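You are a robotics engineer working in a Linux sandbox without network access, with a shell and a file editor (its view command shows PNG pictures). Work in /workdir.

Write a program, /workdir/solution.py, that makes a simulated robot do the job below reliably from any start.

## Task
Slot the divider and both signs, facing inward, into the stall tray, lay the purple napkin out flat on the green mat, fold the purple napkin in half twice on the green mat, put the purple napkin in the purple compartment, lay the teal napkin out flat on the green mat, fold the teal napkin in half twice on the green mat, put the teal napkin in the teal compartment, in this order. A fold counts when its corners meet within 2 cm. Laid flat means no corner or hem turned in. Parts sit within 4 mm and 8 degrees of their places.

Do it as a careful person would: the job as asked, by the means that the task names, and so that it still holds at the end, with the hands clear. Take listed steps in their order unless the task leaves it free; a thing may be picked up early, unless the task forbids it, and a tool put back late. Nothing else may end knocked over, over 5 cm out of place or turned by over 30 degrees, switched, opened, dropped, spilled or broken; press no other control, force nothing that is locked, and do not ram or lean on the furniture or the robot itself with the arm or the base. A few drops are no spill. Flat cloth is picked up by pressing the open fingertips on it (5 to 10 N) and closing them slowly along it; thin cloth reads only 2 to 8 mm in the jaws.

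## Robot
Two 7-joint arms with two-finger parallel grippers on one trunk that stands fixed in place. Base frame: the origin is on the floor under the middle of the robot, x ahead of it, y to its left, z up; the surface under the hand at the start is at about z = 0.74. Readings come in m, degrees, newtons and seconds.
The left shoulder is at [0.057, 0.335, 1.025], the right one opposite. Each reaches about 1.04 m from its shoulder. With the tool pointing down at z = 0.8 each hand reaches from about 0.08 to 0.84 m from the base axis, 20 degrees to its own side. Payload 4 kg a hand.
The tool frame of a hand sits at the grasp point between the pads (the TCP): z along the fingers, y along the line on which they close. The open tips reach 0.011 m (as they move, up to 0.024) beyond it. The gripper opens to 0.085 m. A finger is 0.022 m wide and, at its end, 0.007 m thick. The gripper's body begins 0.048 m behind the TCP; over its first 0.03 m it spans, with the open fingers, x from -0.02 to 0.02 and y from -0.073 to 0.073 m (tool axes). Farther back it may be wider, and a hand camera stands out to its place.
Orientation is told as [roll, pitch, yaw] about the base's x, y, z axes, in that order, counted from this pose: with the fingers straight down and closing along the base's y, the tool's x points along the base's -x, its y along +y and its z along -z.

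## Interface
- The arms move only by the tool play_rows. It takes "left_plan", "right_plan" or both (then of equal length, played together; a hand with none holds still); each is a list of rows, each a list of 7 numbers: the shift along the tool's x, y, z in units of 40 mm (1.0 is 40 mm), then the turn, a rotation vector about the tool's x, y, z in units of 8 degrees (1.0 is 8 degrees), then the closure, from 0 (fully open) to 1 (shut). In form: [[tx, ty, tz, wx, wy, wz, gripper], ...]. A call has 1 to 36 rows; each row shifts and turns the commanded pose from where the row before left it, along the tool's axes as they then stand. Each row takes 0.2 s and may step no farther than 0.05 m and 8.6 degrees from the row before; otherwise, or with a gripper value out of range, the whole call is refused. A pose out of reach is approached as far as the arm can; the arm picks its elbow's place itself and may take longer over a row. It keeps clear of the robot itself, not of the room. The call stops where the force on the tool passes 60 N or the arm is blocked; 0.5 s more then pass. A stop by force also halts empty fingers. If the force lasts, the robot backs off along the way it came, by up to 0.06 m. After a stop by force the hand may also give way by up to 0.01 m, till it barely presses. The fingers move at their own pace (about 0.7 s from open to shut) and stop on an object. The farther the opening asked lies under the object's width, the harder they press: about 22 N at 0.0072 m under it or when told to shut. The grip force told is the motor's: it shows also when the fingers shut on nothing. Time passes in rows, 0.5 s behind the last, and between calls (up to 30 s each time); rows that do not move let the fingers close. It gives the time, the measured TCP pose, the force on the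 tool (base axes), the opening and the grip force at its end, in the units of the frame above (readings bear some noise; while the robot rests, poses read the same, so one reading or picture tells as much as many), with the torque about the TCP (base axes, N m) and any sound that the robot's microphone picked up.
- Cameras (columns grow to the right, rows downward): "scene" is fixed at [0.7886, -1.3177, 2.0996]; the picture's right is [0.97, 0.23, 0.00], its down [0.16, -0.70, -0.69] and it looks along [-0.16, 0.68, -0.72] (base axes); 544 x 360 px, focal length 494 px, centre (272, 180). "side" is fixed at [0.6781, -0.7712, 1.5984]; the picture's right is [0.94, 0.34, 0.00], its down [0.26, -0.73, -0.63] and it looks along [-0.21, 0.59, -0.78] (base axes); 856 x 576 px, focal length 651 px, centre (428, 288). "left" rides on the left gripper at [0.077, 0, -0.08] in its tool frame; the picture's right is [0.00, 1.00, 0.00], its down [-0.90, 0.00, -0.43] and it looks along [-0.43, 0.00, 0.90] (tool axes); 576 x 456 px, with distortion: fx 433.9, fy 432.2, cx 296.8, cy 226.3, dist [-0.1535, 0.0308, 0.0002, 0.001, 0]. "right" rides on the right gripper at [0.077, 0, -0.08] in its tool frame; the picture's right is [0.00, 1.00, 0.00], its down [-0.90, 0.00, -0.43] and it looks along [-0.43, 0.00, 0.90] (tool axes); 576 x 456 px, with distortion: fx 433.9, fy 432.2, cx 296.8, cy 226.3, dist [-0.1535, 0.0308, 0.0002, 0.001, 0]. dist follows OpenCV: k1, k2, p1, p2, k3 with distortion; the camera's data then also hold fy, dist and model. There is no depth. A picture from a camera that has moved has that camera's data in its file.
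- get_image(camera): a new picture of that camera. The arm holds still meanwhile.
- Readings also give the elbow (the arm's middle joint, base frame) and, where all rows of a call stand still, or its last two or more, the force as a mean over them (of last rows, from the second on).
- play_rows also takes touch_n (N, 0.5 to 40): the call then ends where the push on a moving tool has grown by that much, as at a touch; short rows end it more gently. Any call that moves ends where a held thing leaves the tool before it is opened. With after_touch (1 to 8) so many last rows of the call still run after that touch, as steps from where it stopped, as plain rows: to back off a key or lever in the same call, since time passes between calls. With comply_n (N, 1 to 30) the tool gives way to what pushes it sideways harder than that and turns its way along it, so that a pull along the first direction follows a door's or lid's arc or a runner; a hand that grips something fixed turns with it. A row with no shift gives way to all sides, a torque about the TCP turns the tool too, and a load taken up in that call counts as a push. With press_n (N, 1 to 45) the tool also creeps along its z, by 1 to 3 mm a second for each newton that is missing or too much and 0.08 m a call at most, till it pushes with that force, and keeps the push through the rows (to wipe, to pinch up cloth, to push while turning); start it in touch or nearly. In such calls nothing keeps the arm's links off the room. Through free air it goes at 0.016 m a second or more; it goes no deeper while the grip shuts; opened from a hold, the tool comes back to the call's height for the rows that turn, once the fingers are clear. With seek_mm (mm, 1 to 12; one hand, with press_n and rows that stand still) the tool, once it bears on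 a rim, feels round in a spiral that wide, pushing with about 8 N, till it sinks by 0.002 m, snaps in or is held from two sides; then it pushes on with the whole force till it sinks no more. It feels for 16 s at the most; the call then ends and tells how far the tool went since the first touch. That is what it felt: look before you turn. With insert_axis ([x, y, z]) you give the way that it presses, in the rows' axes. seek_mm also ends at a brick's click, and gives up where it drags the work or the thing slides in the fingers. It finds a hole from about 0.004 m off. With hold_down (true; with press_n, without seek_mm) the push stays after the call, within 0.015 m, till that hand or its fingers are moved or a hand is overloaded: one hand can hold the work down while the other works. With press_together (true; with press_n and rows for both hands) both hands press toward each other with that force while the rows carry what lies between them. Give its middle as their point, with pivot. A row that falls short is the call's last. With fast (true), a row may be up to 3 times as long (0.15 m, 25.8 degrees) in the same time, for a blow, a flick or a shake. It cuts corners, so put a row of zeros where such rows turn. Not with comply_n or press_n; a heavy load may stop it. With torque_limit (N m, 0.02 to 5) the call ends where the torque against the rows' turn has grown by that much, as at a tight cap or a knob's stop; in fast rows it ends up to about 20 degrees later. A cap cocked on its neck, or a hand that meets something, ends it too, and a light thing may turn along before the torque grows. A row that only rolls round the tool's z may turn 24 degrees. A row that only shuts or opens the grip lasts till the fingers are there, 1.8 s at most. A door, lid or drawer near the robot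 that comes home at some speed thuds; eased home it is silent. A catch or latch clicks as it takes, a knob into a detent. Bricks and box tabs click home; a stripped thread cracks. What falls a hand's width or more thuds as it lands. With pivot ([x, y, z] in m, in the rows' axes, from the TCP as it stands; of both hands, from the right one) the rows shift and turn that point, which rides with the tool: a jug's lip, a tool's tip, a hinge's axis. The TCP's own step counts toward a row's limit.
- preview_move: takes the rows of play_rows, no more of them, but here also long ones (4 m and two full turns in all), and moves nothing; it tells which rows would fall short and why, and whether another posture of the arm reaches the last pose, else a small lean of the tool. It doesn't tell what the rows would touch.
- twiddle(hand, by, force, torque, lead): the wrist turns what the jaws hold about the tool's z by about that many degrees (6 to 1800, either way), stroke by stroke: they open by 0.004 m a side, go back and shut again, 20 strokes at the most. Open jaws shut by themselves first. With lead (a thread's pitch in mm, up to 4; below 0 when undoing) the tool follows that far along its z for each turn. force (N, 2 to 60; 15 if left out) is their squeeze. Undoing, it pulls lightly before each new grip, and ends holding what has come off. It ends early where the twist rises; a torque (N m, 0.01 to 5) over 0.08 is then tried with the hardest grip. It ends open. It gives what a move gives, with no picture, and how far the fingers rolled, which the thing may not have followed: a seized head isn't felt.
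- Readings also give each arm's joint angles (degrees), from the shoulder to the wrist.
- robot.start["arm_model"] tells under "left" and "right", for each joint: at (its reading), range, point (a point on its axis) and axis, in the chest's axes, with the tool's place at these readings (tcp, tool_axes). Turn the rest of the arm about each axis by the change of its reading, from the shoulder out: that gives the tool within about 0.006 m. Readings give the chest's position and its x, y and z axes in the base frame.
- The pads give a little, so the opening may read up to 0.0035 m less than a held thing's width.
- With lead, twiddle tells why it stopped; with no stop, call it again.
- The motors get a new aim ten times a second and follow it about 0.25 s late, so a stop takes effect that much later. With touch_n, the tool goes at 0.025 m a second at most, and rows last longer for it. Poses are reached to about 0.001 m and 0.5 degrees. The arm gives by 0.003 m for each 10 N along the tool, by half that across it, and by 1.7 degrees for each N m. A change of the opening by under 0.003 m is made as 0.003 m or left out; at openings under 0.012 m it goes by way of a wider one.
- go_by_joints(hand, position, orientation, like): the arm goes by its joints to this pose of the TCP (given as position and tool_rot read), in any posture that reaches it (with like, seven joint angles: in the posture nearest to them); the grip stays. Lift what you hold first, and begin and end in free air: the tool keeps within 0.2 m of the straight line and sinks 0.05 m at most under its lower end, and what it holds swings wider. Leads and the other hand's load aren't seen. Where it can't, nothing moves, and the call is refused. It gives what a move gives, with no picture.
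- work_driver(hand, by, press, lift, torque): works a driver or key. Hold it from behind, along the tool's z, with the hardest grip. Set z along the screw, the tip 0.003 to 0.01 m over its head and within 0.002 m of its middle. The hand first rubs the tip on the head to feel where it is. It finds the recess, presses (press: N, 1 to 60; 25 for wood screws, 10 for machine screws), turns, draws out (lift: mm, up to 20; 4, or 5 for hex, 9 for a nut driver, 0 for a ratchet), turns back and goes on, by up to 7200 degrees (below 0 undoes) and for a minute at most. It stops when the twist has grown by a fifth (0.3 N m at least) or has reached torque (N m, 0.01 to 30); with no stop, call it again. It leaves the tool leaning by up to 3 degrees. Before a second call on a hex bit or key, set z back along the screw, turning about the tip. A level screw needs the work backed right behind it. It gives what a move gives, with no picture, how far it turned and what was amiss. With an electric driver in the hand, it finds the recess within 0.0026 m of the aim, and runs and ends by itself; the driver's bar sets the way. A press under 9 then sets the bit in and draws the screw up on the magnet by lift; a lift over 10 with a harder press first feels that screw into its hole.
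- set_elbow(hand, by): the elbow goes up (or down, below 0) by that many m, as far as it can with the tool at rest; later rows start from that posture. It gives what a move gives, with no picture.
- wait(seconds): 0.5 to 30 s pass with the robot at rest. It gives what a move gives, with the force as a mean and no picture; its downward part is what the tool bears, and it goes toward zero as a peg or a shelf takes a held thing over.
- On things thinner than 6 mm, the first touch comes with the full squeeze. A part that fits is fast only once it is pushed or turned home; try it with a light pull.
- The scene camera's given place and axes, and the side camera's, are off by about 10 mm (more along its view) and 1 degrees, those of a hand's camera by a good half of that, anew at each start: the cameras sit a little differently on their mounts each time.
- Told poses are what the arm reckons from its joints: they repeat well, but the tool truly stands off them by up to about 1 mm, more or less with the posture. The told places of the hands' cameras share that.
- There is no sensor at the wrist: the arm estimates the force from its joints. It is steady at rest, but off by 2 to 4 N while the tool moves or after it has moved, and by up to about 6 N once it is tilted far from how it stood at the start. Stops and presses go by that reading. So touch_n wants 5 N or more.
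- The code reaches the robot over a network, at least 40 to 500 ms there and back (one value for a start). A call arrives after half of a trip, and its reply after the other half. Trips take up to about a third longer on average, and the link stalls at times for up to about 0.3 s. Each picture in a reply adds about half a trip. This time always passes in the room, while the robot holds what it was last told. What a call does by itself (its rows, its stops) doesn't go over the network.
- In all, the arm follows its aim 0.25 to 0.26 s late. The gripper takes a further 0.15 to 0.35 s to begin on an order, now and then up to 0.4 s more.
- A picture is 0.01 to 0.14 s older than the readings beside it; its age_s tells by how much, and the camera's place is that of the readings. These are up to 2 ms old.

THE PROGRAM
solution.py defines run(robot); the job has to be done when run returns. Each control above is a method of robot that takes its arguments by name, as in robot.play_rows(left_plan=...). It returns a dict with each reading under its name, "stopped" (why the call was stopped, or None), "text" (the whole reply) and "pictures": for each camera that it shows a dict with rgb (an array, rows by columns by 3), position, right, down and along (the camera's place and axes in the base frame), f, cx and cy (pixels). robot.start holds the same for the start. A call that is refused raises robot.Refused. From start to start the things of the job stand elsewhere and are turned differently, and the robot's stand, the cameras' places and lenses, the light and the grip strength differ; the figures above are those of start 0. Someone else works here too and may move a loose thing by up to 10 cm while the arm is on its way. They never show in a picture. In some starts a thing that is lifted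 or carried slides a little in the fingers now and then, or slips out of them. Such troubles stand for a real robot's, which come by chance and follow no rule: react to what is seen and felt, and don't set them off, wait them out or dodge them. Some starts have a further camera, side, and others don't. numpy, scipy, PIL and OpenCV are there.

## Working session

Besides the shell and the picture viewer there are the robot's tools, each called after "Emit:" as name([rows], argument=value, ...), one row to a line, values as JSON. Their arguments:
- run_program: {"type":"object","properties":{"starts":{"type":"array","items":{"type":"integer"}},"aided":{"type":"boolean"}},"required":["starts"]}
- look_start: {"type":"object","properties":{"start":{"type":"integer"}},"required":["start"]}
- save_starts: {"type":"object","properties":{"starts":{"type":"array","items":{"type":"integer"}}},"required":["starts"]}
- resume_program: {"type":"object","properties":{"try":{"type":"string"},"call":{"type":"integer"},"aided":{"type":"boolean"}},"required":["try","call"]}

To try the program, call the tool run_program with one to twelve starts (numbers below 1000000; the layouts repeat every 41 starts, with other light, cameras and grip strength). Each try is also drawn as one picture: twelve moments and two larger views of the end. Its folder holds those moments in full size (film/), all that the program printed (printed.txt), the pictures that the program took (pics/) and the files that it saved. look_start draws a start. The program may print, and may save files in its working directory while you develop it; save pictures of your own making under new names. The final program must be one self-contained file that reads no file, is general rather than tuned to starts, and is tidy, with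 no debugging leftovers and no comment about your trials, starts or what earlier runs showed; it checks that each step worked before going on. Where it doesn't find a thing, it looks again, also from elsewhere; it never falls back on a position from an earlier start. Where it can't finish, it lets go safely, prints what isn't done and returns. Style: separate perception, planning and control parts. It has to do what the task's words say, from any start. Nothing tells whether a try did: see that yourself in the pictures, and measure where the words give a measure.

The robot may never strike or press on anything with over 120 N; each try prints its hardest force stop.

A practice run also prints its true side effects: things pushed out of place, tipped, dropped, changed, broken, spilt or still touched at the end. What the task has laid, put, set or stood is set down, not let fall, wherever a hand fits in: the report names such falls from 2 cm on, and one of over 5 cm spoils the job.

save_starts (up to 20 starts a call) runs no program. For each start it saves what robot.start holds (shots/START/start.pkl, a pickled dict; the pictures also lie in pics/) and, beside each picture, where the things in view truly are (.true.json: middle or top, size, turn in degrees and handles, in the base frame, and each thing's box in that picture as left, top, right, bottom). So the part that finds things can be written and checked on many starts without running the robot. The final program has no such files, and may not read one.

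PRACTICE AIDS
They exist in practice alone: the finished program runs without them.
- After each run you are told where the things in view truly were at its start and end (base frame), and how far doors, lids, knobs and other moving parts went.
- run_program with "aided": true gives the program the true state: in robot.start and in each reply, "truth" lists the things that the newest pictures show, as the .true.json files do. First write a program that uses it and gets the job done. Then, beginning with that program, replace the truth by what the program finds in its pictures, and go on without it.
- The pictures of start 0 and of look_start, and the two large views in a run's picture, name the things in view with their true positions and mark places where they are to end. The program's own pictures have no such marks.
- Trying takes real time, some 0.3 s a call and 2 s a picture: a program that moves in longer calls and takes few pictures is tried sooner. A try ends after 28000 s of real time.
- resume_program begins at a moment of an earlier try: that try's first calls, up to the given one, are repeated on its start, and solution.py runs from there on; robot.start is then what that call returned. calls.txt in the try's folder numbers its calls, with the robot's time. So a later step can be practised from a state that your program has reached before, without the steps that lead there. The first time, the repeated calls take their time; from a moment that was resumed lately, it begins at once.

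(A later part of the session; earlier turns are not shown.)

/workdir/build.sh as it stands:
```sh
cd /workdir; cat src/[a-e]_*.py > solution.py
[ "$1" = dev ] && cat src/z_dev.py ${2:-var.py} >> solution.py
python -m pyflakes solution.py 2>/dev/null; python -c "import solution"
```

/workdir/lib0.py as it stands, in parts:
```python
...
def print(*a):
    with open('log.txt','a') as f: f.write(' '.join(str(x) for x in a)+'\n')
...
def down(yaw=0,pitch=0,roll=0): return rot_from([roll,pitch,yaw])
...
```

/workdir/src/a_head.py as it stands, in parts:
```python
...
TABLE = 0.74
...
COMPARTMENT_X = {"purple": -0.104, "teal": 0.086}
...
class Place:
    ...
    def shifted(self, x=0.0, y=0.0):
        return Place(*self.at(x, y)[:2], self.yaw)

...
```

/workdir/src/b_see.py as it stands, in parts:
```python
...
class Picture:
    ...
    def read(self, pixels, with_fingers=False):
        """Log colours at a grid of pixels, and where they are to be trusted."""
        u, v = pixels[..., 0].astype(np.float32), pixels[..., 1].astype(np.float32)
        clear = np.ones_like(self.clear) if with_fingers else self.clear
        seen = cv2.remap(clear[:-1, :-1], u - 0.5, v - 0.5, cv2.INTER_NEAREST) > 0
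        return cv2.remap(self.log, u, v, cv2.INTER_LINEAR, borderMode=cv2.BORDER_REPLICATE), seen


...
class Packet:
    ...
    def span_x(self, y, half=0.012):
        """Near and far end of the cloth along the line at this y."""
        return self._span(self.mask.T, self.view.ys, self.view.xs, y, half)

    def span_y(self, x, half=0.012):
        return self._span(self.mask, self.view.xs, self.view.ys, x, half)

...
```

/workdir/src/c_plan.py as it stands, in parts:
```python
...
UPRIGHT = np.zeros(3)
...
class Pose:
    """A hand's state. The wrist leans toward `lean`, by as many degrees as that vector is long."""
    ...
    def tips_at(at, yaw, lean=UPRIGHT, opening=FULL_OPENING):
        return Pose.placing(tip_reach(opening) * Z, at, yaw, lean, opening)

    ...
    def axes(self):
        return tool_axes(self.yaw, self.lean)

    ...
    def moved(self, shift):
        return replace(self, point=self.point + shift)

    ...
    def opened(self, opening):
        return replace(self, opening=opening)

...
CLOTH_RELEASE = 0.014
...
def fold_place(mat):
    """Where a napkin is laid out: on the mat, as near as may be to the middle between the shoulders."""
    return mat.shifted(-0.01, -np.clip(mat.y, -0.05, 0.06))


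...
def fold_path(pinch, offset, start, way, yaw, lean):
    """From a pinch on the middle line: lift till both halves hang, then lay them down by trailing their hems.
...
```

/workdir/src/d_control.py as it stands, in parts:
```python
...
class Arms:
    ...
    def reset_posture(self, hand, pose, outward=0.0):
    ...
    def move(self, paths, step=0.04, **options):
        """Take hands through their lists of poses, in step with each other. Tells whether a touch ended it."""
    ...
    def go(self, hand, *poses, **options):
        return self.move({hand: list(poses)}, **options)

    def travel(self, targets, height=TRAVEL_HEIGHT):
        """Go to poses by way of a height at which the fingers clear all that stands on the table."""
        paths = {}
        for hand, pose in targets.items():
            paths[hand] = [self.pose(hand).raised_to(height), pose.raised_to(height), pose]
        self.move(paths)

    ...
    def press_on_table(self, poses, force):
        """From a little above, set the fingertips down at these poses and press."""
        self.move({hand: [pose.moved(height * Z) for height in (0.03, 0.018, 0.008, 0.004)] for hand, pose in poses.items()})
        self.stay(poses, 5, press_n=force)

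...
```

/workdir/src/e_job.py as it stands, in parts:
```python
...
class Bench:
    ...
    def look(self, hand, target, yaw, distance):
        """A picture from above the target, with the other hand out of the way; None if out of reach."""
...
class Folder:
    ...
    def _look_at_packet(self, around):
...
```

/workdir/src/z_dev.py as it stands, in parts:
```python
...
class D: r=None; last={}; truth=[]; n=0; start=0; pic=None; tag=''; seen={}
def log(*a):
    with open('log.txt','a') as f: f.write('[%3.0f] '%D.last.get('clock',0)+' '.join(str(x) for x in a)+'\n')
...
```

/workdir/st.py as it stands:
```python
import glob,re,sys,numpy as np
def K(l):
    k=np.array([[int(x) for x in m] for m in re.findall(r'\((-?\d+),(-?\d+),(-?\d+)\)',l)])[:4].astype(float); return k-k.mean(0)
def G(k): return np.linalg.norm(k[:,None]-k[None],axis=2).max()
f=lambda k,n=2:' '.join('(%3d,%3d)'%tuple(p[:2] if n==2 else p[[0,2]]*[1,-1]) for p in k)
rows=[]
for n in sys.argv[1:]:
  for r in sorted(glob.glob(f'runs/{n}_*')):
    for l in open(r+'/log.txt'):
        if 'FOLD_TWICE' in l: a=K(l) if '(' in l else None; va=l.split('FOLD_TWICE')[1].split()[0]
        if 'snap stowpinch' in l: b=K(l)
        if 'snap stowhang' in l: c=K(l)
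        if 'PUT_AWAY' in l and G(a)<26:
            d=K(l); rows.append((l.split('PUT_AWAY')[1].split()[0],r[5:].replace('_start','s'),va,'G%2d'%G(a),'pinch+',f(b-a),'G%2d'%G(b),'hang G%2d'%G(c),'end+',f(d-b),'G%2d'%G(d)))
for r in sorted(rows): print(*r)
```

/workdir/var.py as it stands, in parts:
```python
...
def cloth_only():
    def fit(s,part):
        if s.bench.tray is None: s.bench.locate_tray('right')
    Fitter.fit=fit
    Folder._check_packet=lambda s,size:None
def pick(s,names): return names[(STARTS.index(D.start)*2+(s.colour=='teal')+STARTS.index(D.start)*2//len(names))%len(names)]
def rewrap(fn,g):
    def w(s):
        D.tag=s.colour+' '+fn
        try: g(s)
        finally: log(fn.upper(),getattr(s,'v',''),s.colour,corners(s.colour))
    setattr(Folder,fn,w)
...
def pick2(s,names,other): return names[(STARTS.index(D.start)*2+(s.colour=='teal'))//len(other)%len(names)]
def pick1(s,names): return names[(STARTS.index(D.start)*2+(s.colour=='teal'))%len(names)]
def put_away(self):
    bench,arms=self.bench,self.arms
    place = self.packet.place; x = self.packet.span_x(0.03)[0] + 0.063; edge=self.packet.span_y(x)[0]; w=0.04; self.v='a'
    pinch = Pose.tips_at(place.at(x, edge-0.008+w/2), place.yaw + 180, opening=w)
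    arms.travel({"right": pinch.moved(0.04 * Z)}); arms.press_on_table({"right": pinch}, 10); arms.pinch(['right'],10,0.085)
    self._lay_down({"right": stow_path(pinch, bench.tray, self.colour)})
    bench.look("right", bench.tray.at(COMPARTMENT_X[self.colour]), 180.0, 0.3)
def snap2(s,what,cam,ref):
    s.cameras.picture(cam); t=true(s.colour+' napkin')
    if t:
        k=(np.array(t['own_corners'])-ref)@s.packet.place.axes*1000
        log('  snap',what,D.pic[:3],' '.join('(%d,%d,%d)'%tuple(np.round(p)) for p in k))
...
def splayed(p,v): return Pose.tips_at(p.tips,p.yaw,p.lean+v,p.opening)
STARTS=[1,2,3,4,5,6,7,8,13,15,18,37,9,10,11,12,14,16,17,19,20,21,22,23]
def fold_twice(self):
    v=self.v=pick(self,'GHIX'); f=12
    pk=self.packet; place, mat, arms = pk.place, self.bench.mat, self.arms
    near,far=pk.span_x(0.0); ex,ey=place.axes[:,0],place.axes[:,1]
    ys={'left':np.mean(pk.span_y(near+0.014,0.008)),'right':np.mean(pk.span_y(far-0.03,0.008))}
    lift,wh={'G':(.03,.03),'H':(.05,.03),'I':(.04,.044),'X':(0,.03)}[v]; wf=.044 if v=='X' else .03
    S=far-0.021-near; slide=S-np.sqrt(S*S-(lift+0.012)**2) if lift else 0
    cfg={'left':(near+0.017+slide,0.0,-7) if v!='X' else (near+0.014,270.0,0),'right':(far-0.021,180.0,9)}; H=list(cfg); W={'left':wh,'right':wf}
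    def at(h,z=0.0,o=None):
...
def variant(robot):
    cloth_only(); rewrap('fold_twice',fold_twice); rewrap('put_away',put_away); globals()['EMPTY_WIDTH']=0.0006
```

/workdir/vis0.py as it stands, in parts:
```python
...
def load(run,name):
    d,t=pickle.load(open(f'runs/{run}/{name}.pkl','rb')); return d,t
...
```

View /workdir/v/a.png

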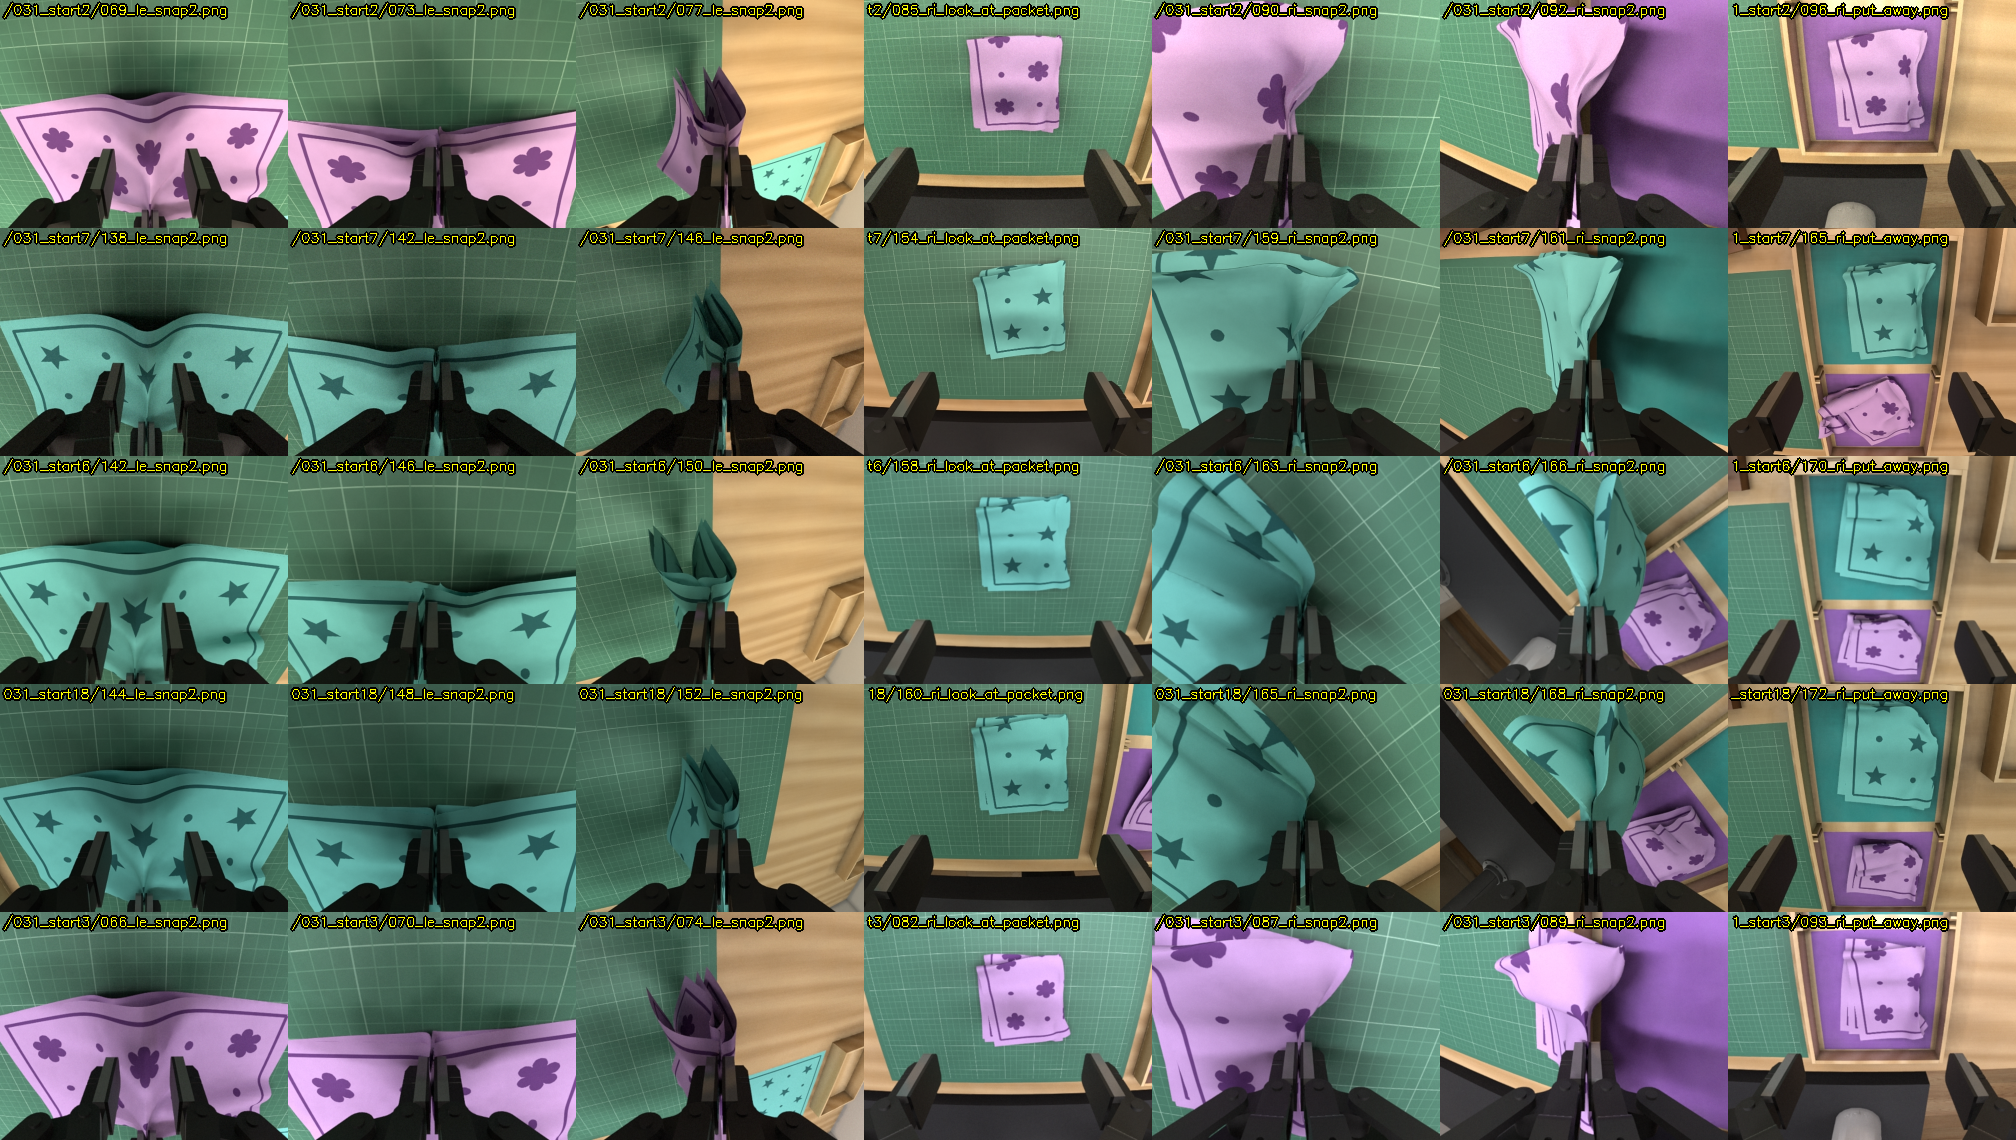

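```bash
cd /workdir && cat > dl.py <<'E'
import glob,re,sys,numpy as np
def K(l): return np.array([[int(x) for x in m] for m in re.findall(r'\((-?\d+),(-?\d+),(-?\d+)\)',l)])[:4].astype(float)
def G(k): return np.linalg.norm(k[:,None]-k[None],axis=2).max()
def mm(k): # top minus bottom, (x, outward y) at +y and -y end
    a=k[0]-k[3]; b=k[1]-k[2]; return '(%3d,%3d)(%3d,%3d)'%(a[0],a[1],b[0],-b[1])
rows=[]
for n in sys.argv[1:]:
  for r in sorted(glob.glob(f'runs/{n}_*')):
    S={}
    for l in open(r+'/log.txt'):
        m=re.search(r'snap (\w+)',l)
        if m: S[m.group(1)]=K(l)
        if 'FOLD_ONCE' in l: S={'f1':K(l)}
        if 'FOLD_TWICE' in l and 'pinched' in S:
            a=K(l); va=l.split('FOLD_TWICE')[1].split()[0]; d0=a[0]-a[3]; d1=a[1]-a[2]
            p=S['pinched']
            rows.append((n,va,r[9:].replace('start','s'),'f1',mm(S['f1']),'seed',mm(S['seed']) if 'seed' in S else '','pinch',mm(p),'len %d %d'%(p[0,1]-p[1,1],p[3,1]-p[2,1]),'end (%3d,%3d)(%3d,%3d) G%d'%(*d0[:2],*d1[:2],G(a))))
for r in sorted(rows): print(*r)
E
python dl.py 029 030 031 | grep -v ' X \| C '
```

```text
029 A s1 f1 (  6,  2)(  2, -3) seed  pinch (  8,  3)(  4,  0) len 219 216 end ( -6, -9)( -8,-14) G20
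029 A s13 f1 (  0,  1)( -1,  0) seed  pinch (  1,  1)(  0, -2) len 223 224 end ( -3, -5)( -6,-13) G14
029 A s37 f1 ( -5,  0)( -1,  0) seed  pinch ( -5, -1)(  2,  1) len 216 216 end ( -8, -4)( -5,-13) G13
029 A s4 f1 ( -1,  0)(  0, -1) seed  pinch ( -1, -1)( -3, -7) len 211 219 end ( -1,  0)( -7,-15) G16
029 A s6 f1 (  4,  3)( -1, -3) seed  pinch (  6,  5)( -1, -2) len 221 218 end (  5,  5)( -3, -4) G13
029 A s7 f1 (  0,  1)( -1, -1) seed  pinch (  1,  2)( -2, -5) len 217 220 end ( -2, -2)( -6,-15) G16
029 B s1 f1 (  5,  1)(  2, -1) seed  pinch (  6,  4)(  2, -2) len 219 217 end (  2, -4)( 12,-18) G21
029 B s13 f1 (  0,  0)(  0,  0) seed  pinch (  1,  3)( -1, -3) len 218 218 end ( -1,  2)( -4, -7) G13
029 B s3 f1 ( -2,  1)( -2, -1) seed  pinch ( -2,  0)( -2, -2) len 220 222 end ( -8, -7)( -9,-13) G22
029 B s6 f1 (  1,  0)(  2,  0) seed  pinch (  2,  2)(  2, -2) len 216 216 end ( -4, -4)(  0, -3) G11
029 B s8 f1 (  0,  1)(  1, -1) seed  pinch ( -1,  1)(  1,  0) len 220 219 end (-26,-19)(-11,-10) G32
029 D s15 f1 (  0,  1)(  0, -1) seed (  0,  1)(  0, -1) pinch (  2,  4)(  1, -1) len 247 244 end ( -1,  0)( -4, -6) G7
029 D s37 f1 ( -1,  2)( -3, -2) seed ( -1,  2)( -3, -2) pinch (  0,  2)( -3, -2) len 248 248 end ( -8, -3)( -5, -7) G12
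029 D s4 f1 (  3,  2)( -1, -2) seed (  5,  3)( -1, -2) pinch (  5,  3)(  0, -1) len 245 243 end (  1,  0)( -2, -4) G6
029 D s5 f1 (  1,  1)( -1, -1) seed (  2,  1)(  0, -2) pinch (  2,  0)(  3,  2) len 246 244 end ( -2, -2)( -1, -2) G8
029 D s7 f1 (  2,  1)(  2, -1) seed (  2,  1)(  3,  0) pinch (  3,  3)(  5,  0) len 244 241 end ( -1,  0)(  0, -6) G7
030 D s1 f1 (  2,  1)(  0, -1) seed (  2,  1)(  0, -2) pinch (  3,  5)(  1, -1) len 248 244 end (-16,-14)(-28,-27) G38
030 D s13 f1 (  4,  1)(  2, -1) seed (  4,  1)(  3, -3) pinch (  3,  0)(  5,  0) len 247 247 end (-29,-17)(-18,-23) G39
030 D s15 f1 (  1,  2)( -3, -2) seed (  2,  3)( -4, -3) pinch ( -2,  0)( -6, -5) len 242 247 end ( -3, -2)( -8, -9) G14
030 D s2 f1 (  3,  1)(  1, -1) seed (  3,  1)(  1, -2) pinch (  3,  3)(  4,  2) len 245 240 end ( -7, -5)( -3, -7) G9
030 D s3 f1 (  5,  4)( -5, -4) seed (  7,  4)( -6, -5) pinch (  8,  8)( -8,-11) len 236 239 end (  6, 10)( -5,-10) G14
030 D s37 f1 ( -1,  1)( -1, -1) seed ( -2,  0)( -1, -2) pinch ( -2,  0)(  1,  2) len 247 245 end ( -5, -2)( -1, -3) G12
030 D s4 f1 (  1,  1)( -2, -2) seed (  1,  1)( -2, -1) pinch (  2,  5)(  0, -1) len 238 234 end ( -1,  2)( -2, -4) G13
030 D s8 f1 (  5,  3)( -1, -3) seed (  7,  3)( -1, -4) pinch (  7,  1)( -4,-10) len 240 249 end (  3,  0)( -8,-16) G17
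030 E s1 f1 (  0,  2)( -1, -2) seed (  0,  1)( -1, -2) pinch (  2,  4)(  0, -1) len 243 240 end (-20,-17)(-17,-25) G32
030 E s15 f1 (  0,  1)(  0, -1) seed (  0,  0)(  0, -2) pinch (  4,  4)( -8,-14) len 236 246 end (-58,-31)(-50,-30) G82
030 E s5 f1 (  3,  2)(  3, -2) seed (  4,  1)(  3, -2) pinch (  3,  3)(  4,  0) len 246 243 end (  2,  2)(  2, -5) G5
030 E s6 f1 (  2,  1)(  0, -1) seed (  4,  2)(  0, -2) pinch (  0, -3)( -3, -6) len 240 249 end (-31,-22)(-19,-22) G46
030 E s7 f1 (  0,  1)( -2, -1) seed (  1,  1)( -3, -2) pinch (  2,  4)( -2, -2) len 245 243 end ( -1,  1)( -7,-11) G13
030 E s8 f1 (  2,  2)( -1, -2) seed (  3,  1)( -2, -3) pinch (  1, -2)( -9,-13) len 238 253 end (  0, -2)( -7,-14) G18
030 F s18 f1 (  6,  3)(  0, -3) seed (  9,  3)(  1, -4) pinch (  8,  2)(  1, -4) len 243 245 end (-49,-40)(-31,-31) G63
030 F s2 f1 (  0,  0)(  1,  0) seed (  0, -1)(  1,  0) pinch ( -2, -1)(  1, -1) len 248 250 end ( -5, -4)( -4,-10) G13
030 F s3 f1 (  1,  1)(  0, -1) seed (  1,  1)( -1, -2) pinch (  3,  5)(  1, -1) len 248 244 end (-105,-32)(-74,-46) G110
030 F s37 f1 (  2,  1)(  2, -1) seed (  2,  1)(  4, -1) pinch (  2,  1)(  5, -1) len 247 247 end (  1,  2)(  2, -6) G10
030 F s4 f1 (  1,  2)(  0, -2) seed (  2,  2)( -1, -2) pinch (  0,  1)( -1, -5) len 245 249 end ( -3, -2)( -3, -8) G9
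030 F s5 f1 ( -1, -1)(  2,  0) seed (  0,  0)(  3, -1) pinch (  0,  1)(  3, -1) len 245 245 end (  0,  2)(  2, -8) G9
030 F s6 f1 (  0, -1)(  3,  1) seed (  0,  0)(  2, -1) pinch (  1,  2)(  2,  0) len 249 247 end (  0,  1)( -2, -9) G10
030 F s7 f1 (  0,  0)(  1,  0) seed (  0,  0)(  2, -1) pinch (  1,  1)(  1,  0) len 248 247 end ( -3, -4)( -2,-10) G11
031 G s1 f1 (  3,  1)(  2, -2) seed (  4,  0)(  1, -4) pinch ( -2, -3)(  0,-12) len 225 240 end (-128,-40)(-105,-40) G135
031 G s13 f1 (  5,  3)( -1, -3) seed (  5,  2)( -1, -3) pinch (  5,  8)( -3,-11) len 215 218 end (  0, -3)( -5,-13) G16
031 G s37 f1 (  0,  1)( -2, -1) seed (  0, -4)( -1, -1) pinch ( -2, -2)( -6,-13) len 225 240 end (-94,-54)(-86,-58) G112
031 G s4 f1 (  0,  2)( -2, -2) seed (  1, -2)( -5, -4) pinch ( -2, -2)( -9,-15) len 223 240 end (-122,-43)(-94,-64) G130
031 G s6 f1 (  3,  2)(  0, -2) seed (  3, -3)( -4, -7) pinch (  2,  1)( -6,-19) len 218 236 end (  0, -1)(-14,-25) G29
031 G s7 f1 ( -2,  2)( -8, -2) seed ( -3,  2)( -6,  0) pinch ( -5,  0)( -5, -2) len 214 216 end ( -8, -6)( -1, -1) G12
031 H s1 f1 (  5,  2)(  1, -2) seed (  3, -2)( -1, -6) pinch ( -3,-10)(  1, -9) len 206 225 end ( -6,-11)( 18,-17) G29
031 H s13 f1 (  0,  1)( -2, -1) seed ( -1, -7)( -3, -5) pinch ( -8,-15)( -4,-12) len 205 232 end ( -9,-17)(  4,-12) G19
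031 H s18 f1 (  0,  3)( -5, -3) seed ( -2, -6)( -9, -9) pinch (-10,-11)( -9,-11) len 207 229 end ( -4,-13)(  4,-15) G24
031 H s3 f1 (  0,  1)(  0, -1) seed ( -2, -4)( -2, -5) pinch ( -5, -8)( -3,-11) len 209 228 end ( -9,-15)(  0,-15) G23
031 H s6 f1 (  0,  1)(  2,  0) seed (  1, -3)(  1, -2) pinch ( -3, -1)( -1, -8) len 217 226 end ( -5, -6)( -3,-10) G11
031 H s8 f1 (  2,  1)( -1, -1) seed (  0, -5)( -1, -4) pinch ( -4, -8)( -3, -9) len 214 231 end ( -5,-11)(  3,-10) G12
031 I s15 f1 (  1,  2)( -2, -2) seed ( -3, -3)( -3, -2) pinch ( -7,-12)( -4, -7) len 202 221 end (-14,-23)( -2,-12) G34
031 I s18 f1 (  1,  1)( -3, -1) seed ( -1, -7)( -4, -4) pinch ( -6, -9)( -5, -9) len 206 224 end ( -7,-13)( -5,-13) G17
031 I s2 f1 ( -1,  0)(  1,  0) seed ( -4, -5)(  0, -3) pinch ( -3, -2)(  0, -6) len 199 207 end ( -7, -9)(  7, -6) G12
031 I s3 f1 (  0,  0)(  1,  0) seed ( -6, -6)(  0, -3) pinch ( -3, -2)(  1, -6) len 210 218 end ( -7, -7)( -4,-13) G19
031 I s5 f1 ( -2,  0)(  0,  0) seed ( -5, -4)( -3, -6) pinch ( -9,-13)( -2, -9) len 191 213 end (  2,-15)(  3, -8) G15
031 I s8 f1 (  1,  2)( -2, -2) seed (  2, -3)( -2, -4) pinch ( -3, -2)( -2, -6) len 207 215 end (-10,-12)(  0,-14) G20
```

```bash
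cd /workdir && cat > dl2.py <<'E'
import glob,re,sys,numpy as np,pickle
rows=[]
for n in sys.argv[1:]:
  for r in sorted(glob.glob(f'runs/{n}_*')):
    S=None
    for l in open(r+'/log.txt'):
        m=re.search(r'snap seed (\d+)',l)
        if m: S=m.group(1)
        m=re.search(r'snap pinched (\d+)',l)
        if m: P=m.group(1)
        if 'FOLD_TWICE' in l and S:
            g=int(re.search(r'GAP (\d+)',l).group(1)); va,c=l.split('FOLD_TWICE')[1].split()[:2]
            d=pickle.load(open(glob.glob(f'{r}/{S}_*.pkl')[0],'rb')); t=[t for t in d[1] if t['name']==c+' napkin'][0]; R=d[2]
            pre=sorted(f for f in glob.glob(f'{r}/*look_at_packet.pkl') if f.split('/')[-1][:3]<S)[-1]
            k=np.array([t for t in pickle.load(open(pre,'rb'))[1] if t['name']==c+' napkin'][0]['own_corners'])*1000
            k2=np.array(t['own_corners'])*1000; p=np.array(R['left_position'])*1000; e=pickle.load(open(glob.glob(f'{r}/{P}_*.pkl')[0],'rb'))[2]
            f=lambda k,a,b:np.round(p[:2]-(k[a,:2]+k[b,:2])/2,1)
            rows.append((g,n,va,r[9:],c[0],'top',f(k,0,1),'bot',f(k,2,3),'now',f(k2,2,3)[1],'z %.1f'%p[2],'w %.1f'%(R['left_grip_width']*1000),R['left_tool_rot'],R['left_wrist_force'][2],'| z %.1f'%(e['left_position'][2]*1000),'dy %.1f'%(e['left_position'][1]*1000-p[1]),e['left_wrist_force'][2])); S=None
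for r in sorted(rows,key=lambda r:r[0]): print(*r)
E
python dl2.py 029 030
```

```text
6 030 E start5 p top [ 9.8 -2.2] bot [12.8 -0.2] now -0.2 z 765.6 w 30.0 [0.2, -9.0, -0.6] 12.1 | z 766.1 dy 0.8 13.3
7 029 D start4 p top [12.2 -0.5] bot [13.7  1.5] now 1.5 z 765.7 w 30.7 [0.0, -7.2, 1.2] 11.3 | z 766.2 dy -1.4 11.7
8 029 D start5 t top [14.4 -0.1] bot [14.4  0.9] now 0.9 z 765.6 w 30.4 [-0.3, -6.8, -0.7] 11.5 | z 766.1 dy -1.3 10.3
8 029 D start7 p top [10.6  0.3] bot [13.1  1.3] now 0.8 z 765.4 w 30.7 [-0.1, -7.1, 0.9] 11.5 | z 766.2 dy -1.8 11.0
9 029 D start15 t top [13.4 -2.2] bot [12.9 -1.2] now -0.7 z 765.9 w 30.4 [-0.1, -6.7, -0.4] 11.5 | z 766.7 dy -0.9 12.3
9 030 F start4 p top [10.1 -1.5] bot [11.1  0.5] now 0.0 z 765.7 w 30.4 [-0.1, -9.1, 0.2] 11.4 | z 766.5 dy 0.5 12.3
10 030 D start2 t top [10.5 -1.5] bot [12.5 -0.5] now 0.5 z 765.4 w 30.8 [-0.2, -9.1, 1.1] 11.9 | z 766.2 dy -1.0 12.8
10 030 F start5 t top [12.   0.6] bot [12.5  0.1] now 0.1 z 765.6 w 30.8 [0.0, -8.9, 0.6] 11.0 | z 766.2 dy -0.4 11.4
10 030 F start6 t top [10.5 -0.5] bot [12.  -1.5] now 0.0 z 766.0 w 30.8 [-0.1, -9.0, 2.0] 12.2 | z 766.8 dy -0.9 11.3
11 030 F start37 p top [10.6 -1.8] bot [12.6 -0.8] now -0.3 z 765.6 w 30.7 [-0.2, -9.5, -0.8] 11.6 | z 766.2 dy -0.5 10.7
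12 030 D start37 t top [13.4 -1.4] bot [11.4 -0.4] now -0.9 z 765.7 w 30.4 [-0.1, -8.7, 0.3] 11.0 | z 766.2 dy -1.7 10.5
12 030 F start7 t top [11.3 -0.9] bot [11.8 -0.9] now -0.4 z 765.3 w 30.7 [0.0, -9.0, -0.4] 11.8 | z 766.2 dy -0.1 11.7
13 030 E start7 p top [11.3 -0.8] bot [9.8 0.2] now 2.7 z 765.5 w 30.7 [-0.2, -9.0, -0.7] 10.9 | z 766.3 dy -2.2 12.7
14 029 D start37 p top [15.2 -2.5] bot [12.7 -0.5] now -1.0 z 765.8 w 30.1 [0.1, -7.1, -0.8] 11.6 | z 766.2 dy 0.3 12.9
14 030 D start4 t top [11.7 -1.2] bot [10.7  0.3] now 0.8 z 765.9 w 30.4 [-0.1, -8.9, -0.8] 11.9 | z 766.4 dy -1.4 11.9
15 030 D start15 p top [11.  -3.4] bot [ 9.5 -1.4] now -0.9 z 766.1 w 30.8 [0.2, -9.1, 0.2] 11.7 | z 766.9 dy 0.8 12.6
15 030 F start2 p top [11.4 -0.8] bot [11.9 -0.8] now -1.3 z 765.9 w 30.0 [-0.1, -9.2, -0.8] 11.9 | z 766.4 dy -1.4 10.1
15 030 D start3 t top [10.3 -1.9] bot [10.3  2.1] now 2.6 z 765.3 w 30.7 [-0.1, -9.1, 0.1] 11.9 | z 766.1 dy -1.4 11.1
19 030 D start8 p top [10.5 -3.2] bot [13.  -0.2] now -0.2 z 765.5 w 31.0 [0.5, -9.1, 0.0] 13.9 | z 766.0 dy 0.7 12.8
19 030 E start8 t top [11.3 -3. ] bot [11.8 -1. ] now -2.0 z 765.4 w 30.2 [0.1, -8.9, -0.6] 11.5 | z 766.1 dy 1.2 12.7
32 030 E start1 t top [12.  -0.8] bot [11.5  1.2] now 1.2 z 765.8 w 30.8 [-0.1, -8.9, -0.9] 11.4 | z 766.2 dy -1.3 13.2
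40 030 D start1 p top [12.3 -0.9] bot [13.3  0.1] now 0.6 z 765.8 w 30.0 [0.0, -9.0, 0.4] 13.0 | z 766.5 dy -1.9 12.4
41 030 D start13 p top [ 7.5 -1.3] bot [10.5 -0.3] now -0.3 z 765.9 w 30.1 [-0.1, -9.0, 0.4] 10.9 | z 766.5 dy -0.8 12.1
47 030 E start6 p top [ 8.9 -1.7] bot [10.4 -0.7] now -1.2 z 766.1 w 30.4 [0.0, -9.0, 0.8] 12.4 | z 766.6 dy 0.2 12.2
64 030 F start18 p top [ 9.3 -2.8] bot [12.8  0.2] now 0.2 z 765.9 w 30.0 [0.0, -8.9, 0.0] 10.8 | z 766.4 dy -0.1 12.4
83 030 E start15 t top [11.7 -3.6] bot [11.7 -2.6] now -0.6 z 766.2 w 30.0 [-0.3, -9.2, 0.2] 11.3 | z 767.0 dy -2.0 11.8
111 030 F start3 p top [11.2 -0.2] bot [11.7  0.8] now 0.8 z 765.6 w 30.5 [0.0, -8.9, -1.0] 11.4 | z 766.0 dy -0.7 11.8
```

```bash
cd /workdir && cat > zm.py <<'E'
import glob,sys,pickle,cv2,numpy as np
run=sys.argv[1]; idx=[int(c) for c in sys.argv[2]]; box=eval(sys.argv[3]); sc=float(sys.argv[4]); per=int(sys.argv[5]); T=[]
for a in sys.argv[6:]:
    al=[f for f in sorted(glob.glob(f'runs/{run}_start{a[:-1]}/[0-9]*.png')) if (t:=pickle.load(open(f[:-3]+'pkl','rb'))[-1])[:1]==a[-1] and ('twice' in t or 'put' in t)]
    for i in idx:
        im=cv2.imread(al[min(i,len(al)-1)])[box[1]:box[3],box[0]:box[2]].astype(np.float32); im=(np.clip(im/np.percentile(im,99.5),0,1)**0.7*255).astype(np.uint8)
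        im=cv2.resize(im,None,fx=sc,fy=sc,interpolation=cv2.INTER_CUBIC); cv2.putText(im,a+str(i),(3,14),0,0.5,(0,255,255),1); T.append(im)
T+=[T[0]*0]*(-len(T)%per)
cv2.imwrite('v/a.png',np.vstack([np.hstack(T[i:i+per]) for i in range(0,len(T),per)]))
E
python zm.py 030 01 "(190,220,400,320)" 1.9 4 1p 5p 1t 4p 13p 37p 6p 5t 18p 2t 15t 6t 3p 7t
```

```text
(no output)
```

View /workdir/v/a.png

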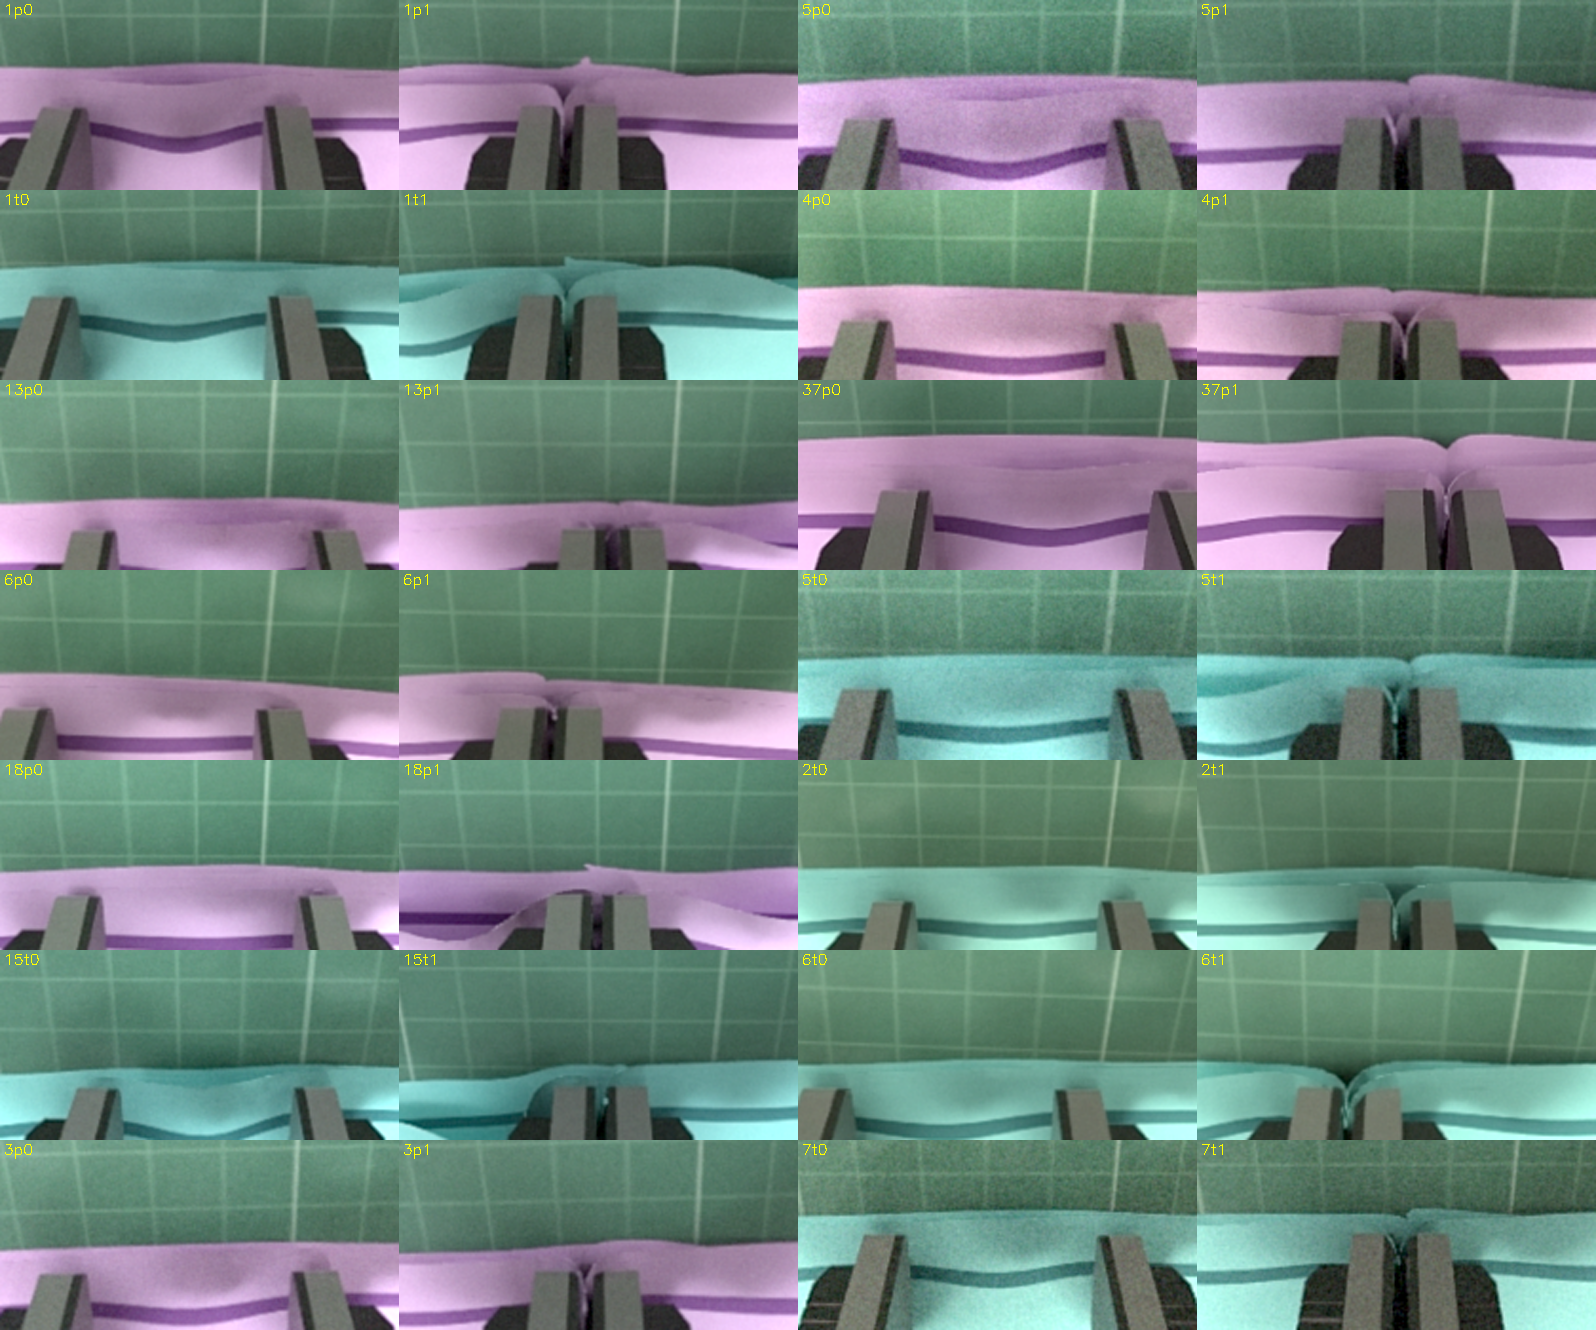

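```bash
cd /workdir && cat > v32.py <<'E'
STARTS=[1,2,3,4,5,6,7,8,13,15,18,37]
def fold_twice(self):
    v=self.v=pick(self,'JKL'); f=12
    pk=self.packet; place, mat, arms = pk.place, self.bench.mat, self.arms
    near,far=pk.span_x(0.0); ex,ey=place.axes[:,0],place.axes[:,1]
    ys={'left':np.mean(pk.span_y(near+0.014,0.008)),'right':np.mean(pk.span_y(far-0.03,0.008))}
    lift,wh={'J':(.03,.03),'K':(.05,.03),'L':(.04,.057)}[v]; wf=.03
    S=far-0.021-near-0.012; slide=S-np.sqrt(S*S-(lift+0.006)**2)
    cfg={'left':(near+0.02,0.0,-7),'right':(far-0.021,180.0,11)}; H=list(cfg); W={'left':wh,'right':wf}
    def at(h,z=0.0,o=None):
        x,yaw,sp=cfg[h]; return Pose.tips_at(place.at(x,ys[h],TABLE+z),place.yaw+yaw,sp*ex,W[h] if o is None else o)
    ref=place.at(near,ys['left'])
    arms.reset_posture('right',replace(at('right',0.19),lean=UPRIGHT).moved(ex*0.03-0.12*ey),25)
    arms.reset_posture('left',replace(at('left',0.19),lean=UPRIGHT).moved(-ex*0.02+0.2*ey),25)
    arms.move({h:[at(h,0.12).moved(ex*0.03*np.sign(cfg[h][2])),at(h,0.05)] for h in H})
    arms.press_on_table({h:at(h) for h in H},f); arms.pinch(['right'],f,0.085)
    arms.go('right',at('right',lift/2,0.0).moved(-slide/4*ex),at('right',lift,0.0).moved(-slide*ex),step=0.01)
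    snap2(self,'seed','left',ref)
    arms.pinch(['left'],f,0.085)
    snap2(self,'pinched','left',ref)
    goal=fold_place(mat); paths={}; mid=(near+far)/2
    lags={'left':(wh-0.03)*0.4,'right':0.0}
    for h in H:
        x,yaw,sp=cfg[h]; lag=lags[h]
        path=fold_path(splayed(at(h,0,0.034),-sp*ex),(x-mid)*ex+(ys[h]-ys['left'])*ey,goal.at(0.0,0.13),-ey,place.yaw+yaw,22)
        for st in range(5):
            for i,p in enumerate(path[st]):
                k=0 if st<2 or (st==2 and i==0) else 0.6 if (st==2 and i==1) else 1
                path[st][i]=splayed(p,sp*ex).moved(lag*(k*ey-np.sqrt(1-k*k)*Z))
        paths[h]=path
    arms.move({h:[at(h,lift+0.01,0.0)] for h in H},step=0.012); snap2(self,'half','left',ref)
    for stage, step in enumerate((0.015, 0.02, 0.012, 0.007, 0.03)):
        arms.move({hand: path[stage] for hand, path in paths.items()}, step=step)
        if stage==1: snap2(self,'hang','left',arms.pose('left').tips-0.018*ex)
    arms.go('left',arms.pose('left').moved([-0.02,0.2,0.05]))
    self._look_at_packet(goal.shifted(0.0,-0.05))
def put_away(self):
    bench,arms=self.bench,self.arms; v=self.v=pick2(self,'lno','JKL'); tray=bench.tray; cx=COMPARTMENT_X[self.colour]
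    place = self.packet.place; near,far=self.packet.span_x(0.0); x = near + 0.064; edge=self.packet.span_y(x)[0]; ref=place.at(near,edge+0.135)
    w,off,lean,low={'l':(.04,.008,25,.014),'n':(.04,.008,8,.009),'o':(.052,.008,25,.014)}[v]
    pinch = Pose.tips_at(place.at(x, edge-off+w/2), place.yaw + 180, opening=w)
    arms.travel({"right": pinch.moved(0.04 * Z)}); arms.press_on_table({"right": pinch}, 10); arms.pinch(['right'],10,0.085)
    snap2(self,'stowpinch','right',ref)
    def pose(y,z,o=0.0): return Pose.tips_at(tray.at(cx-0.002,y,TABLE+z),tray.yaw+180,-lean*tray.axes[:,1],o)
    arms.go('right',pinch.opened(0.0).moved(0.012*Z),pose(0.125,0.056),pose(0.07,0.058),step=0.012); snap2(self,'stowhang','right',arms.pose('right').tips-0.066*X)
    arms.go('right',pose(0.02,0.04),pose(-0.025,low+0.004),pose(-0.05,low),step=0.012); down=pose(-0.05,low,CLOTH_RELEASE)
    arms.go('right',down, down.moved(-0.045 * down.axes[:, 2]),step=0.007)
    bench.look("right", bench.tray.at(COMPARTMENT_X[self.colour]), 180.0, 0.3)
def variant(robot):
    cloth_only(); rewrap('fold_twice',fold_twice); rewrap('put_away',put_away); globals()['EMPTY_WIDTH']=0.0006
E
python - <<'E'
s=open('/workdir/vc.py').read()
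s=s.replace("def pick(s,names): return names[(STARTS.index(D.start)*2+(s.colour=='teal')+STARTS.index(D.start)*2//len(names))%len(names)]","def pick(s,names): return pick1(s,names) if len(names)%2 else names[(STARTS.index(D.start)*2+(s.colour=='teal')+STARTS.index(D.start)*2//len(names))%len(names)]")
open('/workdir/vc.py','w').write(s)
E
cat vc.py v32.py > var.py; ./build.sh dev
```

```text
(no output)
```

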